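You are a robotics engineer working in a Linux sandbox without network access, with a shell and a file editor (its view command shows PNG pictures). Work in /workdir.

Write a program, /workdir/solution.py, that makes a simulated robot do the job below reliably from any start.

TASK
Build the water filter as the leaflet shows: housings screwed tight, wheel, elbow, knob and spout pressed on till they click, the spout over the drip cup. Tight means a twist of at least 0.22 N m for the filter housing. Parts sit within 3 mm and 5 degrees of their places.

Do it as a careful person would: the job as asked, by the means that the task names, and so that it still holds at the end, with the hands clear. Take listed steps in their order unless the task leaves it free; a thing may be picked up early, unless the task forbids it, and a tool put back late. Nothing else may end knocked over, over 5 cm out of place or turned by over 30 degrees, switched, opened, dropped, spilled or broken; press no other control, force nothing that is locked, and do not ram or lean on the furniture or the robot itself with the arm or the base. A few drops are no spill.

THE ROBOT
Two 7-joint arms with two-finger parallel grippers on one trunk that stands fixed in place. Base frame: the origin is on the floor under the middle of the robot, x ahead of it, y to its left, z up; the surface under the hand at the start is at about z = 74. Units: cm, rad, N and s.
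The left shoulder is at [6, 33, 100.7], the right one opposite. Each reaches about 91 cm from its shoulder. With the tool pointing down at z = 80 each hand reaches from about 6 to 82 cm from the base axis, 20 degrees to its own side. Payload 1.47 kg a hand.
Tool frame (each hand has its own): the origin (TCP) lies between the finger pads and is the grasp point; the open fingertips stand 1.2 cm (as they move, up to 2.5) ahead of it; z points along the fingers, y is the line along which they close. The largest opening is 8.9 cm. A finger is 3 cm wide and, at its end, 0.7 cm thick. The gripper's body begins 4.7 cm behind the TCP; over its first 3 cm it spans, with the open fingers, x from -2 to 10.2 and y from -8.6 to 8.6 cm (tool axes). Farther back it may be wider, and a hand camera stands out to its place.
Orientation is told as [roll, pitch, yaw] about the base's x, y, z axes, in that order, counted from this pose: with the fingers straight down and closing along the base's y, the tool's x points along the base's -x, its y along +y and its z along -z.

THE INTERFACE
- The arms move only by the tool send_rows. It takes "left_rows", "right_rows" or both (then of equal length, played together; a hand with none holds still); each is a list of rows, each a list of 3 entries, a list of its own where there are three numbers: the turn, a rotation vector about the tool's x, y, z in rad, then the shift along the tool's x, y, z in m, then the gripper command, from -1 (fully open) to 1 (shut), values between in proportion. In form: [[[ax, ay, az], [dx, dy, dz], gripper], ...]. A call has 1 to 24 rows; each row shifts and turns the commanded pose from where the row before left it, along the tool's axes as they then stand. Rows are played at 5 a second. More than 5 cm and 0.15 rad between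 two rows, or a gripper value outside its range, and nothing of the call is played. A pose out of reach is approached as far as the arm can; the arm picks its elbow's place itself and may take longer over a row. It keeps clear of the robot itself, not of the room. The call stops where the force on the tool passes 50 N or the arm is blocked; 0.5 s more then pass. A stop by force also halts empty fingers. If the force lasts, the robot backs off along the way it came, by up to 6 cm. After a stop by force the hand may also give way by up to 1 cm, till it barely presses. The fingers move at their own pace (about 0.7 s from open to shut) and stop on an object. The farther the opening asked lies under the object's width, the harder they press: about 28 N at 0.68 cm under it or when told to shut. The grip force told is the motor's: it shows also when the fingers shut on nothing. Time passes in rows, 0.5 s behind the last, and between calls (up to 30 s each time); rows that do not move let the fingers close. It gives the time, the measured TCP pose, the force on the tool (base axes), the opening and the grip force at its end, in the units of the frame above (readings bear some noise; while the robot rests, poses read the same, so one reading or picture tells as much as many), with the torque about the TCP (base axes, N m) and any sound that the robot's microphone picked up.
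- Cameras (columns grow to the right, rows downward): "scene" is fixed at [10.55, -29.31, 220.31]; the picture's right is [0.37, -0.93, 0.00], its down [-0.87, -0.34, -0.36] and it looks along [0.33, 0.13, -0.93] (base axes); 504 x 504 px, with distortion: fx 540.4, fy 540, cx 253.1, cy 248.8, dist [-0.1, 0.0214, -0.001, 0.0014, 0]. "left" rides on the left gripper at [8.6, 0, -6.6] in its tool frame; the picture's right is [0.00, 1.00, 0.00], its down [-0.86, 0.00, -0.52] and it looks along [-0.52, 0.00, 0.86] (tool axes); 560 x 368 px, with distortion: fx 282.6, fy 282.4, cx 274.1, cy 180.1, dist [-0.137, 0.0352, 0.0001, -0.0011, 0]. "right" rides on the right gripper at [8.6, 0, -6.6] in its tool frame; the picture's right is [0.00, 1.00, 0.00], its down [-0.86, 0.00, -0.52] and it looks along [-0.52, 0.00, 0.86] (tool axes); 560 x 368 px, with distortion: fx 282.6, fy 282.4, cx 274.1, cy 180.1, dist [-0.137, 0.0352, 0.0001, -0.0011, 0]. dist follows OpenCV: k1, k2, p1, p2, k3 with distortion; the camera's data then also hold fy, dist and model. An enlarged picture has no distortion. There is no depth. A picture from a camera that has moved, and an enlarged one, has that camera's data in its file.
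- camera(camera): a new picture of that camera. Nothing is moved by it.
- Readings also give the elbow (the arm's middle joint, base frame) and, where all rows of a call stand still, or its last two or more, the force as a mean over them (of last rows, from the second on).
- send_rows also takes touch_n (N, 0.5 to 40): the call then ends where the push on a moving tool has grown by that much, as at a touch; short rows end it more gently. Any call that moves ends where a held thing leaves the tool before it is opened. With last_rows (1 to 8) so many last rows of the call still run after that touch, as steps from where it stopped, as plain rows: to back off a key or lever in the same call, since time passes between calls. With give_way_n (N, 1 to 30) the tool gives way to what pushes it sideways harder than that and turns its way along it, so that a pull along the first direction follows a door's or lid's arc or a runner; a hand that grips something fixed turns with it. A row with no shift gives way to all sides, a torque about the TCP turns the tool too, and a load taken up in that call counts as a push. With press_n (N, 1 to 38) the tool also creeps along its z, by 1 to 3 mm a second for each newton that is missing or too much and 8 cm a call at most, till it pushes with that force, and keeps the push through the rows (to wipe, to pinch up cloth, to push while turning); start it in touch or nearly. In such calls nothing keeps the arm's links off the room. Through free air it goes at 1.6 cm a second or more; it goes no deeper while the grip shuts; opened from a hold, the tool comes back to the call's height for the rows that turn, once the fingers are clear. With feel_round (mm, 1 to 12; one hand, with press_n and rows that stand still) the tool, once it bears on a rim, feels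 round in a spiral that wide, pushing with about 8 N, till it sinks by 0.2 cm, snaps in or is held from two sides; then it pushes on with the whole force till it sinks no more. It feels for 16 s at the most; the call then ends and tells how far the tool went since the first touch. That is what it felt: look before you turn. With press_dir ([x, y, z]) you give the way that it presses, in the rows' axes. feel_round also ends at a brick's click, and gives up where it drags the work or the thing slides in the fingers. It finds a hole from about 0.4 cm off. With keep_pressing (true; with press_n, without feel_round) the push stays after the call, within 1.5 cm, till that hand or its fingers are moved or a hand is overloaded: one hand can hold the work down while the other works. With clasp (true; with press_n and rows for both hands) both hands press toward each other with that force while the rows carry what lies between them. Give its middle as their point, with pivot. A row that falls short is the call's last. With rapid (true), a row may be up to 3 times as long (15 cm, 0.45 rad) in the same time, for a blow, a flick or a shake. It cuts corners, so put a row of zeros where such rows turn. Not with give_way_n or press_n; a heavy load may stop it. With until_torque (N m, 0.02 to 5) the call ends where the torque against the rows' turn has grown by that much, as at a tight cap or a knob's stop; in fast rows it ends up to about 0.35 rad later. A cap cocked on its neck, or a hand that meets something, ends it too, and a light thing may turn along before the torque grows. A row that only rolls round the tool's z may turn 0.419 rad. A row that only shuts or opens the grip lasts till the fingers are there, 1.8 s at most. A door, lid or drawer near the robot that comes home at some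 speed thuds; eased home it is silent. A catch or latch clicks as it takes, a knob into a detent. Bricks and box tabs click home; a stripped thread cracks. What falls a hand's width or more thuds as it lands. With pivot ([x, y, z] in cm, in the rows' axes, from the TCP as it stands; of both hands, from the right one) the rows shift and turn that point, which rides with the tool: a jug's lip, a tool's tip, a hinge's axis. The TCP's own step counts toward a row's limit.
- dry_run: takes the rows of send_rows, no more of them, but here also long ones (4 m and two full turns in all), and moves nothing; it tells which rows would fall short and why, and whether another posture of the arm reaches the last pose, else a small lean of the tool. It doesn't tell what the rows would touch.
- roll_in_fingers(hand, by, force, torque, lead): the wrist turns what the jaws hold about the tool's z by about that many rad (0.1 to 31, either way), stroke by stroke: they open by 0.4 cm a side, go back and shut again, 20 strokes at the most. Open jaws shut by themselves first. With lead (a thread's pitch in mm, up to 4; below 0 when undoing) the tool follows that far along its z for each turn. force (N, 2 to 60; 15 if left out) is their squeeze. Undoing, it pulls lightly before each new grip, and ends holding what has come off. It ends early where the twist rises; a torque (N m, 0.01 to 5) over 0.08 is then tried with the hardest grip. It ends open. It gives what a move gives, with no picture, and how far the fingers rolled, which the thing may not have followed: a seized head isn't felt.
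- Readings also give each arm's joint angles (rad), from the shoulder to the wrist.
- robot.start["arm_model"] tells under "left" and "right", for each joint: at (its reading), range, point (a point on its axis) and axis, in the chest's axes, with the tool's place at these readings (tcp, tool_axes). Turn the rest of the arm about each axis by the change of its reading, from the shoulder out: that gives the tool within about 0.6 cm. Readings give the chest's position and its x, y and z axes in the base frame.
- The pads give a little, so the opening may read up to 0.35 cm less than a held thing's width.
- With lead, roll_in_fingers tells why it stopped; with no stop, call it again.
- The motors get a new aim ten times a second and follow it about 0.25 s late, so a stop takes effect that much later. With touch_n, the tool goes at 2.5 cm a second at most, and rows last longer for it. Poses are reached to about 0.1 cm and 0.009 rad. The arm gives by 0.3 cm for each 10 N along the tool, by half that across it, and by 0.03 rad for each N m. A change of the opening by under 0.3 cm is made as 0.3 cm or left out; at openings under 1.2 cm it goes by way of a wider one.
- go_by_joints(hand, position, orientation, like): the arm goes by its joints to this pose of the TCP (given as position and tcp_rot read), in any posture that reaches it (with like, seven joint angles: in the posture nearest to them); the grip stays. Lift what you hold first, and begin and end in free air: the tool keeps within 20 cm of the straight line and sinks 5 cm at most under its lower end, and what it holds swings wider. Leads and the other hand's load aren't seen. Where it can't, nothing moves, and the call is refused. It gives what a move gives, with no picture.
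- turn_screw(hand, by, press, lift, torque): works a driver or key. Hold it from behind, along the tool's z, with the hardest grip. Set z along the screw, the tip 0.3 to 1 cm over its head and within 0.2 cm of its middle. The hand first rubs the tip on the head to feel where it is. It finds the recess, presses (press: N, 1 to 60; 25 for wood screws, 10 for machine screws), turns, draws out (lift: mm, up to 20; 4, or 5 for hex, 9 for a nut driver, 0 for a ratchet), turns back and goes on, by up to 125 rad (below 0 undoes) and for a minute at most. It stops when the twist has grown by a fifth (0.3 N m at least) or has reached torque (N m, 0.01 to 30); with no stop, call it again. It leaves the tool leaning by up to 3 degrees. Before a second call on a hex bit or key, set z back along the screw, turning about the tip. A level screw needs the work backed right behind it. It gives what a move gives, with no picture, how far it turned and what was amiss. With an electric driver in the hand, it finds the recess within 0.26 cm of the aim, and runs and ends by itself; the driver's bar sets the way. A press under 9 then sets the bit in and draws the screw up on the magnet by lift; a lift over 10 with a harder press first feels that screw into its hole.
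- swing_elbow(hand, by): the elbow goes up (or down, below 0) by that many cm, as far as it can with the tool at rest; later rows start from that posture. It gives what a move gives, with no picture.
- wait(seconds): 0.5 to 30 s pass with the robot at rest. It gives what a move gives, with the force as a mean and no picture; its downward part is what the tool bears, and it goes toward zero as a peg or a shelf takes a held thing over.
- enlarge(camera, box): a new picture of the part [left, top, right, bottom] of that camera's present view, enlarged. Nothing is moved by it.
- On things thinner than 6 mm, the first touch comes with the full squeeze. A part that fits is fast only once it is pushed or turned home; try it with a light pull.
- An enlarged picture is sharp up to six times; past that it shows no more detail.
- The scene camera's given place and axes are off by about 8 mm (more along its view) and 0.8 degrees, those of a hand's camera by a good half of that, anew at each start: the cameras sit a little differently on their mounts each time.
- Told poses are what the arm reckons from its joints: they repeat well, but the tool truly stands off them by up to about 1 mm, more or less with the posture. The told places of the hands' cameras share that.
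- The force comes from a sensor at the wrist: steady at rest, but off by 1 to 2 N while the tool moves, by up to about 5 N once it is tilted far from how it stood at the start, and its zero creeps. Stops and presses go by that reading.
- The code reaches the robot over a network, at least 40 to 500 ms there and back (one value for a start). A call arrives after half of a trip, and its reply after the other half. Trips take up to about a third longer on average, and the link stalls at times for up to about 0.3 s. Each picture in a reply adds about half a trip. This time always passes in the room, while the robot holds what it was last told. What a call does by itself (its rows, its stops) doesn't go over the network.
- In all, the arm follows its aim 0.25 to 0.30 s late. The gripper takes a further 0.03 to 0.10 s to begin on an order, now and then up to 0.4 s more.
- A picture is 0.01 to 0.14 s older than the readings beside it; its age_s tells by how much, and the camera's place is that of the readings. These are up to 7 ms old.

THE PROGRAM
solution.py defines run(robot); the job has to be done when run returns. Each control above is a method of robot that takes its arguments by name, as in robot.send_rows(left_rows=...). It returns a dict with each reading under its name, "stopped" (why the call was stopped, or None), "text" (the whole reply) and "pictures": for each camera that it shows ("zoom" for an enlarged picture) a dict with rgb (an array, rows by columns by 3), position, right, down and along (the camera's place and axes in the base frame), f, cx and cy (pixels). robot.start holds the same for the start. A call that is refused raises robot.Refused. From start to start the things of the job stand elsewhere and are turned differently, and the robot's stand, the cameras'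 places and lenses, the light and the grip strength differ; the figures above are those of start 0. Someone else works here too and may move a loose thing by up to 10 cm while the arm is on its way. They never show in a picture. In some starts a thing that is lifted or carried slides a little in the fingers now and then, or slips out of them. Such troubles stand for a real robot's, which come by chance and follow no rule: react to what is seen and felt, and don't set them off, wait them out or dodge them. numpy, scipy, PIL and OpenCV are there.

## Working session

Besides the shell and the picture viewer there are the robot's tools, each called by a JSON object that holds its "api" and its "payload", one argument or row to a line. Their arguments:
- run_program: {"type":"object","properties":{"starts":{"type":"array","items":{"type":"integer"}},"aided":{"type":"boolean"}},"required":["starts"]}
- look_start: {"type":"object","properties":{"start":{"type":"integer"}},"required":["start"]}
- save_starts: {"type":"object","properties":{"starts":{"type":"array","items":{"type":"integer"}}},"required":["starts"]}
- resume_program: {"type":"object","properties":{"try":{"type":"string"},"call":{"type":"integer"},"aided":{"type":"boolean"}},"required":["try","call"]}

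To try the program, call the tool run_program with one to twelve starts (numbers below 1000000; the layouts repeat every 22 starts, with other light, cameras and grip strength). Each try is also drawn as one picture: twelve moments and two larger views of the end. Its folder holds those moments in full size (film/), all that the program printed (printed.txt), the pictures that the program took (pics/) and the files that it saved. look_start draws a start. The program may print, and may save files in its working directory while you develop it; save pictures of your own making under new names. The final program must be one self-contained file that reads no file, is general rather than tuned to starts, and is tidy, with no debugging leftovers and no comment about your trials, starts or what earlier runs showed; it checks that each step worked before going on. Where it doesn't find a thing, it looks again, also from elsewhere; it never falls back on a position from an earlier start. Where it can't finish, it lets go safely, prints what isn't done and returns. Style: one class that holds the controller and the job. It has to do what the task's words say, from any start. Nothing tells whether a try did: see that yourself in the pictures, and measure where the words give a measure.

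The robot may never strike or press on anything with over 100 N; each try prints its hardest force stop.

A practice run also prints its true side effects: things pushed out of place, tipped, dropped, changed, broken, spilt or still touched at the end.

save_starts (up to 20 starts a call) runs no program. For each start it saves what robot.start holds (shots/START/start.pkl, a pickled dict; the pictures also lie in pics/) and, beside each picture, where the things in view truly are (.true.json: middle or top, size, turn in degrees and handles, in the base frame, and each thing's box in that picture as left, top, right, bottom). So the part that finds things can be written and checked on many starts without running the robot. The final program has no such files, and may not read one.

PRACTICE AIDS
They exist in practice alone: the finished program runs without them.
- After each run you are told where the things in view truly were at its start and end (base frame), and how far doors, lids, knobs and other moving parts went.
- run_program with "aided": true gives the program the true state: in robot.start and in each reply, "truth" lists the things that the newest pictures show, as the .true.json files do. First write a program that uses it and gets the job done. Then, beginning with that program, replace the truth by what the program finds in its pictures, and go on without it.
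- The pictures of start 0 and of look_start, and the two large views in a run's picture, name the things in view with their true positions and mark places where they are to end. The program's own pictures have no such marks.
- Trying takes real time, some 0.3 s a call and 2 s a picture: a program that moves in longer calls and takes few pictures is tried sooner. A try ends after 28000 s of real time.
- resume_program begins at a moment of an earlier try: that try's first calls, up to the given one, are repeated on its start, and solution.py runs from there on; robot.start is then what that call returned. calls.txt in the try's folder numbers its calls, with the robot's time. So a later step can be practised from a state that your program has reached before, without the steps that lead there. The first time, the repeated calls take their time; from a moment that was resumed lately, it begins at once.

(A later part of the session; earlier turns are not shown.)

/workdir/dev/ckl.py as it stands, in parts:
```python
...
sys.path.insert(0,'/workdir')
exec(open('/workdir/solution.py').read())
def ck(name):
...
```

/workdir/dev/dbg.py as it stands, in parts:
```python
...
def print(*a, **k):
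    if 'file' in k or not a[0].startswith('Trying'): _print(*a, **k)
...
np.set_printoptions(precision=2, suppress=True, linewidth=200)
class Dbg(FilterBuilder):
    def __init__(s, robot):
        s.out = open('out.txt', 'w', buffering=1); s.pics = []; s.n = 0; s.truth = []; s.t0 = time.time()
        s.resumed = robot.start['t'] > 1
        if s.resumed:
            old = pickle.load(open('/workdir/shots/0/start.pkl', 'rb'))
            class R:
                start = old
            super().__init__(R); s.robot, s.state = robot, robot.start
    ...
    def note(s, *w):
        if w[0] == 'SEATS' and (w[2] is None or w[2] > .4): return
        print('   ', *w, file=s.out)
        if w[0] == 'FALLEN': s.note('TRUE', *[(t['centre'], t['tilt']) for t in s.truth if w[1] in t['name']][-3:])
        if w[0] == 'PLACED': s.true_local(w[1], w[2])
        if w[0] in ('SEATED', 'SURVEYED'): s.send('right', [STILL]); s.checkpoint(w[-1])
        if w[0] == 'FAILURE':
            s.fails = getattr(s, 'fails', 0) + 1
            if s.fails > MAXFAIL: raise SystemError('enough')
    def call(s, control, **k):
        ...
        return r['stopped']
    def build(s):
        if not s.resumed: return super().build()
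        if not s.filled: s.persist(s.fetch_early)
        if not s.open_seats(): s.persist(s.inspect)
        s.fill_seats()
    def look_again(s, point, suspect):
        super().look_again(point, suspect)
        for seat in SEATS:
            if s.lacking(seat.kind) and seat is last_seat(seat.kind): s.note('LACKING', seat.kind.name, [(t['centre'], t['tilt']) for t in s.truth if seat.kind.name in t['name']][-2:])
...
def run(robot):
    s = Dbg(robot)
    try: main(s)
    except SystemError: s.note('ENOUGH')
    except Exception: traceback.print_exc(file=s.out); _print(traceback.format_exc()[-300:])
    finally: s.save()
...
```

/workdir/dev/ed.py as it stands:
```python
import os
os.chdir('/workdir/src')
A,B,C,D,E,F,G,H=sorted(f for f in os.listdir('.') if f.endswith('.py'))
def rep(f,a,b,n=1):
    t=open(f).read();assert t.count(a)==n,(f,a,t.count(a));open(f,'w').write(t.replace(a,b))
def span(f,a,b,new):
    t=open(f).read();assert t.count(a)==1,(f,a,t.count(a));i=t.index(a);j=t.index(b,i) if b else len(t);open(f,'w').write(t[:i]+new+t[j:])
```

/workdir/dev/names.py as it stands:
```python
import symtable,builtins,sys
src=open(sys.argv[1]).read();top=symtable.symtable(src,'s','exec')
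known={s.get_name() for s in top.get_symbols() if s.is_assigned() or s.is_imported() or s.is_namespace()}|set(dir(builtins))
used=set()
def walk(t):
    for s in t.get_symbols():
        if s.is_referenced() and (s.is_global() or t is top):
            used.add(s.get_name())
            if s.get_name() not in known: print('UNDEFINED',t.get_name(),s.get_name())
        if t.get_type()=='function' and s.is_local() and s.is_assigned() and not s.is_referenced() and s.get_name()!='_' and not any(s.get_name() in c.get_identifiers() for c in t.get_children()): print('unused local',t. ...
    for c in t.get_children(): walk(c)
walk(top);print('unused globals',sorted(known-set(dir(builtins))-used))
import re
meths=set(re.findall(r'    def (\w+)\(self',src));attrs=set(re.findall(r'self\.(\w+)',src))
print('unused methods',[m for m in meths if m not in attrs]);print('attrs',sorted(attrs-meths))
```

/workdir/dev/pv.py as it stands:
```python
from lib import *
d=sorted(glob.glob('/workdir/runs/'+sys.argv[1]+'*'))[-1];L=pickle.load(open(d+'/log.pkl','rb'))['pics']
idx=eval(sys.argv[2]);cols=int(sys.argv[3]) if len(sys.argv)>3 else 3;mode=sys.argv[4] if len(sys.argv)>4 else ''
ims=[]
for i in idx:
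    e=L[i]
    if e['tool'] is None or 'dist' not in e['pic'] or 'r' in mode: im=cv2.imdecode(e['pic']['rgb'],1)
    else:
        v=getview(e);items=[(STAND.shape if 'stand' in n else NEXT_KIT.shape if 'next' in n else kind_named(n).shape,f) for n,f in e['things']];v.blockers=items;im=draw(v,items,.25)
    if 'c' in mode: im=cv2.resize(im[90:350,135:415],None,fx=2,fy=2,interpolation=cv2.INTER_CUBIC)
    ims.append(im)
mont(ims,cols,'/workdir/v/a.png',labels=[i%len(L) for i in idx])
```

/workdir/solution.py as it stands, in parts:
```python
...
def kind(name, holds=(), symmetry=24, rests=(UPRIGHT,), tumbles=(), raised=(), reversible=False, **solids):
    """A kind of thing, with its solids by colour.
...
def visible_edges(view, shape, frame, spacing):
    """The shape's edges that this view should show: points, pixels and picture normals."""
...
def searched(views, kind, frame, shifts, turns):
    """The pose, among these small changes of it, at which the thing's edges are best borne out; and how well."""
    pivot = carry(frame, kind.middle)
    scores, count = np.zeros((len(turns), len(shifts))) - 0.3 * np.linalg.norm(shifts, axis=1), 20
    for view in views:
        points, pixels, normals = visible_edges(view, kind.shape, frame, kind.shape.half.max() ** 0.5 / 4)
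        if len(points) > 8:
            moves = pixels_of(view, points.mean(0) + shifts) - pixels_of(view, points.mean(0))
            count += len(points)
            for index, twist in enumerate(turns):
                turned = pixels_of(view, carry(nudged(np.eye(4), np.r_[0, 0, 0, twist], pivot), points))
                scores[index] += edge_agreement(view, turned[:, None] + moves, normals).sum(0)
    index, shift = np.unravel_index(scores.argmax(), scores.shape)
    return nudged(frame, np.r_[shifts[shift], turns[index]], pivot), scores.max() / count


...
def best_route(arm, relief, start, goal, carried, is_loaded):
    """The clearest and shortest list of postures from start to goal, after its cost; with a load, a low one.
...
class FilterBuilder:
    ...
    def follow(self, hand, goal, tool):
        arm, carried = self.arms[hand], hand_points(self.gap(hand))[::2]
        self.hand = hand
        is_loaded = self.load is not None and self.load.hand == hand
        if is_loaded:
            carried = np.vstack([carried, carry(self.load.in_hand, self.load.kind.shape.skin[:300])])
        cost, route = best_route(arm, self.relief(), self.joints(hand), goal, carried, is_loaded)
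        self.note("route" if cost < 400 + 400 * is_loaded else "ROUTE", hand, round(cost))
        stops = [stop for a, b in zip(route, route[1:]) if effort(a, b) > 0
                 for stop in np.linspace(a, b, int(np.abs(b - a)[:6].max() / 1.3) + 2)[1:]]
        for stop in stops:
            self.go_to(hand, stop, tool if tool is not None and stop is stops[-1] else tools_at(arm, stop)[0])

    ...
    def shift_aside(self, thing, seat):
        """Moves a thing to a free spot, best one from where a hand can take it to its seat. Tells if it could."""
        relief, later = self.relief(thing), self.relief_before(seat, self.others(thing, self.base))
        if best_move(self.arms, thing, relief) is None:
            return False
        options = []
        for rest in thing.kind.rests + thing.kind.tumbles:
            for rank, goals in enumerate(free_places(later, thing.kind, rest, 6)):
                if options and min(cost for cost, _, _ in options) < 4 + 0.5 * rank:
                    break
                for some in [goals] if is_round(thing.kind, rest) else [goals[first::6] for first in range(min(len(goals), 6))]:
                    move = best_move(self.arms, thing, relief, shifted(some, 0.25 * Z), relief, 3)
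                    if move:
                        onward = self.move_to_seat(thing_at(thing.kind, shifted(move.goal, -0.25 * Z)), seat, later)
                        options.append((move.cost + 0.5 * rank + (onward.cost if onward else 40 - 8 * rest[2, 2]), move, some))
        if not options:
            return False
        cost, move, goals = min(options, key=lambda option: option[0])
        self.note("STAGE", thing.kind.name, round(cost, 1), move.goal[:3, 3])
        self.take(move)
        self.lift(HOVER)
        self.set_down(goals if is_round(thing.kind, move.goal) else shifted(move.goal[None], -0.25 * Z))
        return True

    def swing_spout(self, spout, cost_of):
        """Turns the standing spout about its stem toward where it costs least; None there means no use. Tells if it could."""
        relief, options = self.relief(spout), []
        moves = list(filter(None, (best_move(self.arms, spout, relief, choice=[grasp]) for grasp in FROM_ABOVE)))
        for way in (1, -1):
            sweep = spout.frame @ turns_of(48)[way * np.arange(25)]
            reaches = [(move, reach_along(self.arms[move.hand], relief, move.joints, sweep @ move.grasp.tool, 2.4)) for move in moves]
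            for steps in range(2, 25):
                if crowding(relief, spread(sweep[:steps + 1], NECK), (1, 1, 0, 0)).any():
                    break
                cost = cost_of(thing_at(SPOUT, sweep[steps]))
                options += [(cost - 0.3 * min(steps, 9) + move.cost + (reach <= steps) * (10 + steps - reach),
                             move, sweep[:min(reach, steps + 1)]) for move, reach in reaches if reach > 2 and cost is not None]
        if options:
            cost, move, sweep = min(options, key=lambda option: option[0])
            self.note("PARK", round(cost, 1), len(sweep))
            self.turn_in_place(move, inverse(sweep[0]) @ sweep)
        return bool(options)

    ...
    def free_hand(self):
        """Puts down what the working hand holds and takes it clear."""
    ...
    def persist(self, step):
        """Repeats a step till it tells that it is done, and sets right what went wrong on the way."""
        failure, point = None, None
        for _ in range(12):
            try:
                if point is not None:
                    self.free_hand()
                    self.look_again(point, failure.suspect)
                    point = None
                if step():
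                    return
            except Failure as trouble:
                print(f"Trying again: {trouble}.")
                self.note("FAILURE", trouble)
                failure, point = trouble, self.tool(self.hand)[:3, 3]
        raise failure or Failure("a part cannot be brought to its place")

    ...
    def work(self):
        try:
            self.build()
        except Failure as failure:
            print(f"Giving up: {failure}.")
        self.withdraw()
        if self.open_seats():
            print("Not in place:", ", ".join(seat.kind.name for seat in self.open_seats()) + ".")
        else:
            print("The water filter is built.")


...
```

```bash
cd /workdir; for a in 127:390 127:720 128:818 132:114 132:691; do f=runs/071_start${a%:*}/out.txt; n=${a#*:}; sed -n "$((n-1))p" $f | cut -c1-260; done; for a in 127:217 128:854 129:419 132:460 134:396 135:874 135:911 136:675; do f=runs/071_start${a%:*}/out.txt; n=${a#*:}; echo "-- $a"; sed -n "$((n-12)),$((n+45))p" $f | grep -e TAKE -e FALLEN -e "TRUE" | head -3 | cut -c1-200;  sed -n "$((n-1))p" $f | cut -c1-160; done; grep -n "TAKE mineral" -A6 runs/071_start127/out.txt | cut -c1-150 | head -30
```

```text
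197 go_b l  p [38.42 16.05 88.31] F [ 0.3 -1.5  0.4] M [ 0.15  0.06 -0.01] g 0.0 22.6 stopped (left hand): the held thing left the tool
365 go_b l  p [73.45  8.65 90.22] F [ 0.  -1.   2.7] M [0.18 0.07 0.02] g 2.2 3.1 stopped (left hand): the held thing left the tool
423 go_b r  p [45.94 -3.02 80.62] F [-0.4  0.5  0.5] M [-0.08 -0.05 -0.01] g 0.0 21.3 stopped (right hand): the held thing left the tool
64 go_b l  p [38.3   3.92 81.23] F [-0.3  1.3 -0.6] M [-0.13 -0.12 -0.14] g 0.0 21.5 stopped (left hand): the held thing left the tool
348 go_b l  p [66.59 10.22 88.03] F [ 0.1  0.7 -1. ] M [-0.01 -0.14 -0.08] g 0.0 21.2 stopped (left hand): the held thing left the tool
-- 127:217
    TAKE sealing ring right cost 0.1 lean 0 w 0.98 [43.97  2.03 74.  ]
    FALLEN sealing ring [52.95 -1.42 74.2 ] tilt 0.0 0.86 flat True reach 14
    TRUE ([65.5, -5.9, 77.0], 0) ([53.0, -1.5, 74.2], 0) ([65.5, 2.4, 77.0], 0)
116 send r  p [41.64  2.05 76.64] F [-0.1 -0.1  0.2] M [ 0.02 -0.01  0.02] g 0.0 21.9 
-- 128:854
    FALLEN elbow [48.03 -8.38 74.89] tilt 90.0 0.66 flat True reach 3
    TRUE
    TAKE elbow right cost 10.4 lean 15 w 3.3 [ 48.14 -10.69  74.89]
441 send r  p [47.64 -6.71 76.91] F [-0.1 -0.1  0.5] M [ 0.02 -0.01  0.  ] g 0.0 21.6 
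-- 129:419
    TAKE cartridge cap right cost 1.3 lean 15 w 1.38 [ 52.13 -36.8   74.  ]
    FALLEN cartridge cap [ 49.8  -45.99  74.79] tilt 0.0 0.83 flat True reach 14
    TRUE ([43.9, -43.9, 75.1], 0) ([49.8, -46.0, 75.1], 0) ([74.6, -19.7, 75.1], 0)
219 send r  p [ 52.38 -36.41  78.1 ] F [-0.4 -0.5  0. ] M [ 0.07 -0.07  0.  ] g 0.0 18.3 
-- 132:460
    TAKE cartridge cap right cost 0.1 lean 0 w 1.38 [ 48.04 -47.43  74.  ]
    FALLEN cartridge cap [ 41.1  -49.83  74.79] tilt 0.0 0.84 flat True reach 14
    TRUE ([86.9, -40.4, 75.1], 0) ([41.1, -49.8, 75.1], 0) ([56.3, -50.3, 75.1], 0)
233 send r  p [ 47.89 -47.45  77.78] F [ 0.9 -0.4  0. ] M [0.06 0.14 0.  ] g 0.0 22.7 
-- 134:396
    FALLEN cartridge cap [ 53.36 -26.42  74.79] tilt 0.0 0.83 flat True reach 14
    TRUE ([53.4, -26.5, 75.1], 0) ([62.8, -33.3, 75.1], 0) ([62.6, -44.4, 75.1], 0)
    FALLEN cartridge cap [ 53.35 -26.45  74.79] tilt 0.0 0.86 flat True reach 3
207 send r  p [ 63.13 -26.89  78.09] F [-0.3 -0.2  0.6] M [ 0.05 -0.04  0.  ] g 0.0 20.5 
-- 135:874
    FALLEN wheel [ 80.96 -46.13  75.36] tilt 0.0 0.67 flat True reach 14
    TRUE ([76.5, -38.0, 75.1], 0)
    FALLEN wheel [ 80.88 -46.27  75.25] tilt 19.0 0.8 flat False reach 3
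450 send r  p [ 76.44 -37.97  77.59] F [ 0.5  0.2 -0.5] M [-0.01  0.07 -0.02] g 0.0 22.4 
-- 135:911
    FALLEN wheel [ 80.88 -46.27  75.25] tilt 19.0 0.8 flat False reach 3
    TRUE ([76.5, -38.0, 75.1], 0)
    TAKE wheel right cost 10.9 lean 41 w 3.2 [ 80.48 -46.46  73.96]
470 send r  p [ 81.27 -45.75  78.27] F [-1.7 -1.4  4.4] M [-0.26  0.05 -0.01] g 1.44 27.8 
-- 136:675
    TAKE top bar left cost 0.3 lean 0 w 2.56 [53.97  2.93 74.  ]
    FALLEN top bar [56.    8.08 74.75] tilt 0.0 0.81 flat True reach 14
    TRUE ([54.0, 3.0, 78.7], 0) ([54.0, 2.9, 75.4], 0) ([56.0, 8.0, 75.4], 0)
342 send l  p [54.06  2.87 77.65] F [-0.7  0.2  0.1] M [-0.03 -0.08  0.01] g 0.0 21.1 
377:    TAKE mineral cartridge left cost 0.8 lean 15 w 3.56 [35.4  26.72 74.  ]
378-189 send l  p [65.45 -5.85 90.58] F [ 0.6  0.2 -0.1] M [-0.03  0.09 -0.02] g 5.96 0.1 
379-    route left 143
380-190 go_b l  p [57.85  9.88 94.92] F [0.7 0.  0.2] M [0.  0.1 0. ] g 5.96 0.2 
381-191 go_b l  p [35.62 26.36 88.13] F [0.2 0.2 0. ] M [-0.03  0.02 -0.01] g 5.96 0.1 
382-192 pic 51 left
383-    refit mineral cartridge [ 0.11 -0.05  0.  ] 0.82
--
418:    TAKE mineral cartridge left cost 3.2 lean 30 w 3.56 [36.76 19.07 75.78]
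419-210 send l  p [41.22 20.   87.47] F [ 0.4  0.2 -0.1] M [-0.03  0.07 -0.03] g 5.96 0.1 
420-    route left 42
421-211 go_b l  p [36.81 19.18 84.14] F [0.7 0.4 0.1] M [-0.04  0.09 -0.05] g 5.96 0.0 
422-212 pic 57 left
423-    refit mineral cartridge [ 0.03 -0.03  0.  ] 0.81
424-213 send l {'touch_n': 12} p [36.73 19.13 80.58] F [0.5 0.5 0. ] M [-0.06  0.08 -0.03] g 5.96 0.0 
```

```bash
cd /workdir/dev; python pv.py 071_start127 "[51,55,56,57,58,60]" 3 rc
```

```text
(no output)
```

View /workdir/v/a.png

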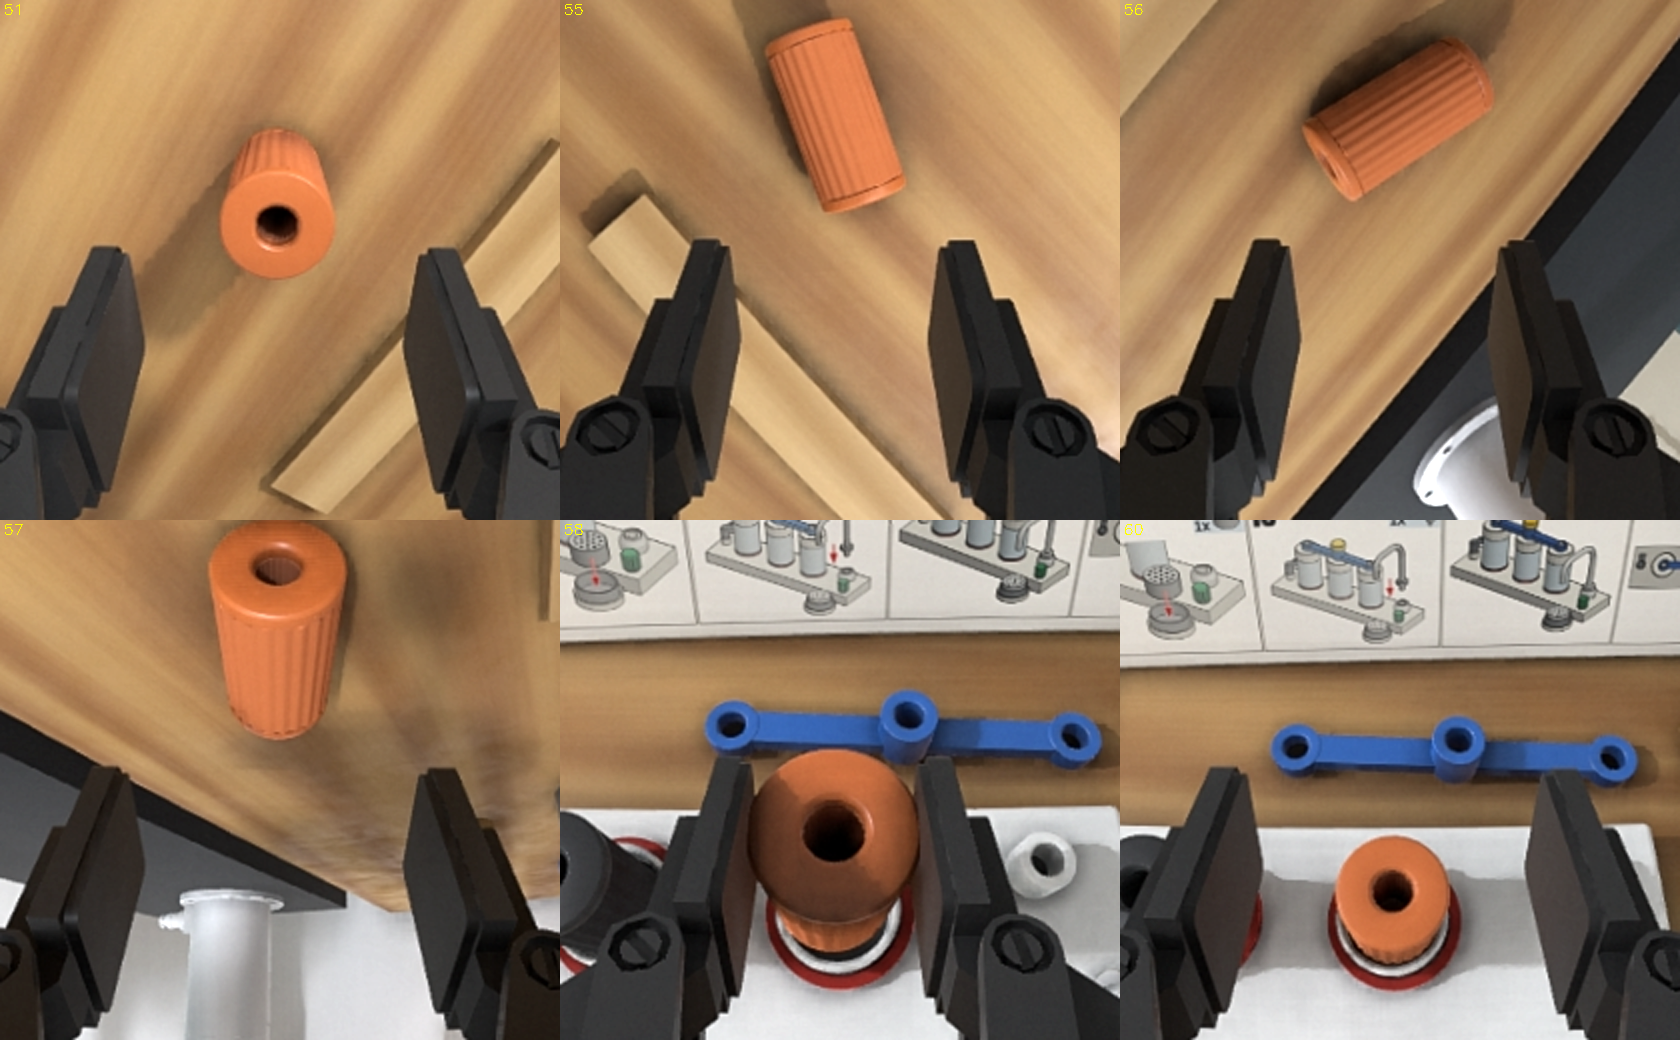

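```bash
cd /workdir/dev; cat > e86.py <<'E'
from ed import *
rep(H,'''        failure, point = None, None
        for _ in range(12):
            try:
                if point is not None:
                    self.free_hand()
                    self.look_again(point, failure.suspect)
                    point = None
                if step():
                    return
            except Failure as trouble:''','''        failure, point = None, None
        for _ in range(16):
            try:
                if point is not None:
                    self.free_hand()
                    self.look_again(point, getattr(failure, "suspect", None))
                    point = None
                if step():
                    return
            except (Failure, ValueError) as trouble:''')
rep(H,'''        except Failure as failure:
            print(f"Giving up''','''        except Exception as failure:
            print(f"Giving up''')
E
python e86.py
python - <<'E'
s=open('/workdir/dev/dbg.py').read()
s=s.replace("raise SystemError('enough')","raise Enough()").replace("except SystemError:","except Enough:").replace("class Dbg(","class Enough(BaseException): pass\nclass Dbg(")
s=s.replace("        if w[0] == 'FAILURE':\n","        if w[0] == 'FAILURE':\n            if not isinstance(w[1], Failure): traceback.print_exc(file=s.out)\n")
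s=s.replace("    def build(s):\n        if not s.resumed","    def build(s):\n        try: s.build_()\n        except Exception as e:\n            if not isinstance(e, Failure): traceback.print_exc(file=s.out)\n            raise\n    def build_(s):\n        if not s.resumed")
open('/workdir/dev/dbg.py','w').write(s)
E
cat > final.py <<'E'
import ast,glob,re
src=''.join(open(f).read() for f in sorted(glob.glob('/workdir/src/[a-h]_*.py')))
lines=src.split('\n');drop=set()
def isnote(n): return isinstance(n,ast.Expr) and isinstance(n.value,ast.Call) and getattr(n.value.func,'attr','')=='note'
for n in ast.walk(ast.parse(src)):
    if isnote(n): drop|=set(range(n.lineno-1,n.end_lineno))
    if isinstance(n,ast.FunctionDef) and n.name=='note': drop|=set(range(n.lineno-2,n.end_lineno))
out='\n'.join(l for i,l in enumerate(lines) if i not in drop)
for a,b in [("cost, move, goals = min(","_, move, goals = min("),("cost, move, sweep = min(","_, move, sweep = min("),
            ("cost, route = best_route(","_, route = best_route(")]:
    assert out.count(a)==1,a
    out=out.replace(a,b)
assert 'note' not in out
open('/workdir/solution.py','w').write(out)
# unused locals and names
t=ast.parse(out)
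for f in ast.walk(t):
    if isinstance(f,ast.FunctionDef):
        st={n.id for n in ast.walk(f) if isinstance(n,ast.Name) and isinstance(n.ctx,ast.Store)}|{a.arg for a in f.args.args}
        ld={n.id for n in ast.walk(f) if isinstance(n,ast.Name) and isinstance(n.ctx,ast.Load)}
        if st-ld-{'_','self'}: print('unused',f.name,st-ld-{'_','self'})
        if len(re.findall(r'\b%s\b'%f.name,out))<2 and f.name!='run': print('uncalled',f.name)
for n in t.body:
    if isinstance(n,(ast.Assign,ast.Import,ast.ImportFrom)):
        names=[a.asname or a.name for a in n.names] if not isinstance(n,ast.Assign) else [x.id for g in n.targets for x in ast.walk(g) if isinstance(x,ast.Name)]
        for k in names:
            if len(re.findall(r'\b%s\b'%k,out))<2: print('unused global',k)
print(len(out.split('\n')),'lines; longest',max(map(len,out.split('\n'))))
E
python final.py; python names.py ../solution.py | grep UNDEF; sed -n 1,245p ../src/a_geometry.py
```

```text
unused searched {'pixels'}
2418 lines; longest 139
"""Builds the water filter kit as its leaflet shows, with two arms and their hand cameras.

Lengths are in cm, angles in rad, forces in N. A pose is a 4 x 4 matrix. A part's own frame has
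its origin under the part and z along its axis.
"""
import re
from collections import namedtuple
from contextlib import suppress
from functools import cache, partial
from itertools import product
from types import SimpleNamespace

import cv2
import numpy as np
from scipy.sparse.csgraph import dijkstra
from scipy.spatial.transform import Rotation

X, Y, Z = np.eye(3)
TABLE, TABLE_FRONT = 74.0, 30.0
HANDS = ("left", "right")
FINGERS_DOWN = np.diag([-1.0, 1.0, -1.0])
WIDEST = 8.88
CROSSING = 20
STILL = (np.zeros(3), np.zeros(3))
EIGHTHS = np.arange(8) * np.pi / 4


# ---------------------------------------------------------------- poses

def unit(v):
    return v / np.maximum(np.linalg.norm(v, axis=-1, keepdims=True), 1e-9)


def turn(vector):
    return cv2.Rodrigues(np.array(vector, float))[0]


def turn_vector(matrix):
    return Rotation.from_matrix(matrix).as_rotvec()


def pose(place=(0, 0, 0), axes=np.eye(3)):
    result = np.eye(4)
    result[:3, :3], result[:3, 3] = axes, place
    return result


def yawed(place, yaw):
    return pose(place, turn(Z * yaw))


def turns_of(count):
    """A full turn about z, in so many even steps."""
    return np.array([yawed((0, 0, 0), 2 * np.pi * index / count) for index in range(count)])


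def is_upright(frame):
    return frame[2, 2] > 0.98


def twisted(twist):
    return pose(twist[:3], turn(twist[3:]))


def inverse(frame):
    return pose(-frame[:3, 3] @ frame[:3, :3], frame[:3, :3].T)


def carry(frame, points):
    return np.asarray(points, float) @ frame[:3, :3].T + frame[:3, 3]


def shifted(frame, shift):
    return pose(shift) @ frame


def axes_along(z, y_hint=Y):
    """Right-handed axes with the given z, and y as near to the hint as it can be."""
    z = unit(np.array(z, float))
    x = np.cross(y_hint, z)
    x = unit(x if np.linalg.norm(x) > 1e-6 else np.cross(Z, z) + np.cross(X, z))
    return np.column_stack([x, np.cross(z, x), z])


def heading(vector):
    return np.arctan2(vector[1], vector[0])


def angle_between(a, b):
    return np.arccos(np.clip(unit(np.array(a, float)) @ unit(np.array(b, float)), -1, 1))


# ---------------------------------------------------------------- shapes

Solid = namedtuple("Solid", "frame half bore is_round has_rims")


def tube(low, high, radius, bore=0.0, at=(0, 0, 0), along=Z, has_rims=True):
    axes = axes_along(along)
    return Solid(pose(np.array(at) + axes[:, 2] * (low + high) / 2, axes),
                 np.array([radius, radius, (high - low) / 2]), bore, True, has_rims)


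def hollow(mouth, end, radius, bore, depth):
    """The solids of a tube that is open at its mouth and shut at its other end."""
    way = np.sign(end - mouth)
    floor = mouth + way * depth
    return [tube(*sorted((mouth, end)), radius, bore), tube(*sorted((floor, floor + way * 0.1)), bore),
            tube(*sorted((floor + way * 0.02, end + way * 0.05)), bore + 0.08, has_rims=False)]


def box(low, high, frame=np.eye(4), has_rims=True):
    low, high = np.array(low, float), np.array(high, float)
    return Solid(frame @ pose((low + high) / 2), (high - low) / 2, 0.0, False, has_rims)


def shape_of(solids):
    """Packs solids into arrays."""
    frames, half, bore, is_round, _ = (np.array(column) for column in zip(*solids))
    return SimpleNamespace(solids=solids, frames=frames, half=half, bore=bore, is_round=is_round, creases={})


def creases(shape, spacing):
    """Points and tangents along a shape's rims and corners."""
    points, tangents = [], []
    for frame, half, bore, is_round, _ in (solid for solid in shape.solids if solid.has_rims):
        if is_round:
            for radius in filter(None, (half[0], bore)):
                a = np.linspace(0, 2 * np.pi, max(12, int(2 * np.pi * radius / spacing)), False)
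                for z in (-half[2], half[2]):
                    points.append(carry(frame, np.c_[radius * np.cos(a), radius * np.sin(a), z + 0 * a]))
                    tangents.append(np.c_[-np.sin(a), np.cos(a), 0 * a] @ frame[:3, :3].T)
            continue
        for axis in range(3):
            steps = np.arange(0.3 - half[axis], half[axis] - 0.2, spacing * 2)
            for signs in ((1, 1), (1, -1), (-1, 1), (-1, -1)):
                line = np.tile(np.insert(signs, axis, 0) * half, (len(steps), 1))
                line[:, axis] = steps
                points.append(carry(frame, line))
                tangents.append(np.tile(frame[:3, axis], (len(steps), 1)))
    return np.vstack(points), np.vstack(tangents)


def limbs(shape, eye, spacing):
    """Points and tangents along the lines where round solids turn away from the eye."""
    points, tangents = [np.empty((0, 3))], [np.empty((0, 3))]
    for frame, half, _, is_round, _ in shape.solids:
        local = (eye - frame[:3, 3]) @ frame[:3, :3]
        distance = np.hypot(local[0], local[1])
        z = np.arange(0.12 - half[2], half[2] - 0.1, spacing)
        if is_round and distance > 1.2 * half[0]:
            for side in (-1, 1):
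                a = heading(local) + side * np.arccos(half[0] / distance)
                points.append(carry(frame, np.c_[half[0] * np.cos(a) + 0 * z, half[0] * np.sin(a) + 0 * z, z]))
                tangents.append(np.tile(frame[:3, 2], (len(z), 1)))
    return np.vstack(points), np.vstack(tangents)


def hidden(shape, points, eye, grow=-0.03):
    """Which points the shape hides from the eye; all in the shape's frame."""
    axes, middles = shape.frames[:, :3, :3], shape.frames[:, None, :3, 3]
    start = (points - middles) @ axes
    way = (eye - points) @ axes + 1e-12
    half = shape.half[:, None] + grow
    first, second = (-half - start) / way, (half - start) / way
    near = np.minimum(first, second).max(-1).clip(0)
    far = np.maximum(first, second).min(-1).clip(None, 1)
    a = (way[..., :2] ** 2).sum(-1)
    b = (way * start)[..., :2].sum(-1)
    c = (start[..., :2] ** 2).sum(-1)

    def within(radius):
        root = np.sqrt((b * b - a * (c - radius ** 2)).clip(0))
        return (-b - root) / a, (root - b) / a

    enter, leave = within(half[..., 0])
    is_round = shape.is_round[:, None]
    near, far = np.where(is_round, np.maximum(near, enter), near), np.where(is_round, np.minimum(far, leave), far)
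    enter, leave = within(shape.bore[:, None] - grow)
    through_bore = (shape.bore[:, None] > 0) & (enter <= near) & (far <= leave)
    return ((near < far) & ~through_bore).any(0)


def distance_to(shape, points):
    """Signed distance from each point to the shape."""
    local = np.abs((points - shape.frames[:, None, :3, 3]) @ shape.frames[:, :3, :3])
    beyond = local - shape.half[:, None]
    radial = np.hypot(local[..., 0], local[..., 1])
    radial = np.maximum(radial - shape.half[:, None, 0], np.where(shape.bore > 0, shape.bore, -1e3)[:, None] - radial)
    beyond[shape.is_round, :, 0] = radial[shape.is_round]
    beyond[shape.is_round, :, 1] = -1e3
    return (np.linalg.norm(beyond.clip(0), axis=-1) + beyond.max(-1).clip(None, 0)).min(0)


def skin(shape, spacing):
    """Points spread over a shape's outside."""
    points = []
    for frame, half, bore, is_round, _ in shape.solids:
        x, y, z = (np.linspace(-h, h, int(2 * h / spacing) + 2) for h in half)
        if is_round:
            radii = np.linspace(half[0], bore, int((half[0] - bore) / spacing) + 2)
            rings = [(half[0], level) for level in z] + [(r, level) for r in radii[1:] for level in z[[0, -1]]]
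            for radius, level in rings:
                a = np.linspace(0, 2 * np.pi, int(2 * np.pi * radius / spacing) + 1, False)
                points.append(carry(frame, np.c_[radius * np.cos(a), radius * np.sin(a), level + 0 * a]))
        else:
            grid = np.stack(np.meshgrid(x, y, z), -1).reshape(-1, 3)
            points.append(carry(frame, grid[(np.abs(grid) > np.array(half) - 1e-6).any(1)]))
    return np.vstack(points)


def fingertip(gap):
    """How far the fingertips stand ahead of the TCP; they swing on an arc."""
    return np.sqrt(5.5 ** 2 - (gap / 2 - 0.9) ** 2) - 3.0


def fingers(gap):
    """The solids of both fingers and their links, in the tool's frame."""
    tip, pad = fingertip(gap), gap / 2
    return [solid for side in (np.eye(4), yawed((0, 0, 0), np.pi)) for solid in (
        box((-1.55, pad, tip - 1.2), (1.55, pad + 0.7, tip), side),
        box((-1.55, pad, tip - 4.3), (1.55, pad + 1.3, tip - 1.2), side),
        box((-1.3, pad, tip - 5.2), (1.3, pad + 2.0, tip - 4.0), side),
        box((-1.3, pad, tip - 6.4), (1.3, pad + 3.6, tip - 5.2), side),
        box((-0.8, pad, tip - 9.5), (0.8, 5.8 + 0.33 * gap, tip - 6.4), side))]


FINGER_OUTLINE = np.vstack([np.linspace(*ends, 16) for ends in (  # from the middle of the pad's end
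    ((1.1, 0.015, -0.1), (-1.1, 0.015, -0.1)), ((-1.45, 0.02, -0.5), (-1.45, 0.02, -3.2)),
    ((1.5, 0.74, -0.2), (1.5, 0.74, -1.3)), ((1.5, 0.3, -0.15), (1.5, 0.55, -0.15)))])
HAND_BODY = [box((-2.4, -5.3, -8), (2.4, 5.3, -4.7)), box((-3.6, -5.3, -15), (3.6, 5.3, -8)),
             box((-5.7, -2.2, -12.2), (-3, 2.2, -8.2)), box((7.3, -1.5, -10.3), (11.2, 1.5, -6.5)),
             box((3, -0.6, -13), (8, 0.6, -9)), tube(-19, -15, 5.4)]
BODY_POINTS = skin(shape_of(HAND_BODY), 1.3)
LINE_OF_SIGHT = np.linspace((8.6, 0, -6.6), (2, 0, 0.5), 12)


@cache
def hand_shape(gap):
    return shape_of(fingers(gap) + HAND_BODY)


@cache
def hand_points(gap):
    return np.vstack([skin(shape_of(fingers(gap)), 0.7), BODY_POINTS])
```

```bash
cd /workdir/dev; python - <<'E'
from ed import *
rep(C,"        points, pixels, normals = visible_edges(view, kind.shape, frame, kind.shape.half.max() ** 0.5 / 4)","        points, _, normals = visible_edges(view, kind.shape, frame, kind.shape.half.max() ** 0.5 / 4)")
E
python final.py; python names.py ../solution.py | grep UNDEF; cd ..; python -c "import solution"; grep -n "open(\|pickle\|truth\|/workdir" solution.py; grep -n "#" solution.py | grep -v -- "-----"; cp solution.py /tmp/final_1.py
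```

```text
2418 lines; longest 139
228:FINGER_OUTLINE = np.vstack([np.linspace(*ends, 16) for ends in (  # from the middle of the pad's end
250:COLOURS = {  # brightness, warmth and greenness beside the table's wood: means, then spreads
2309:            self.examine_anew(candidates[0])  # which end is up shows only against the table
```

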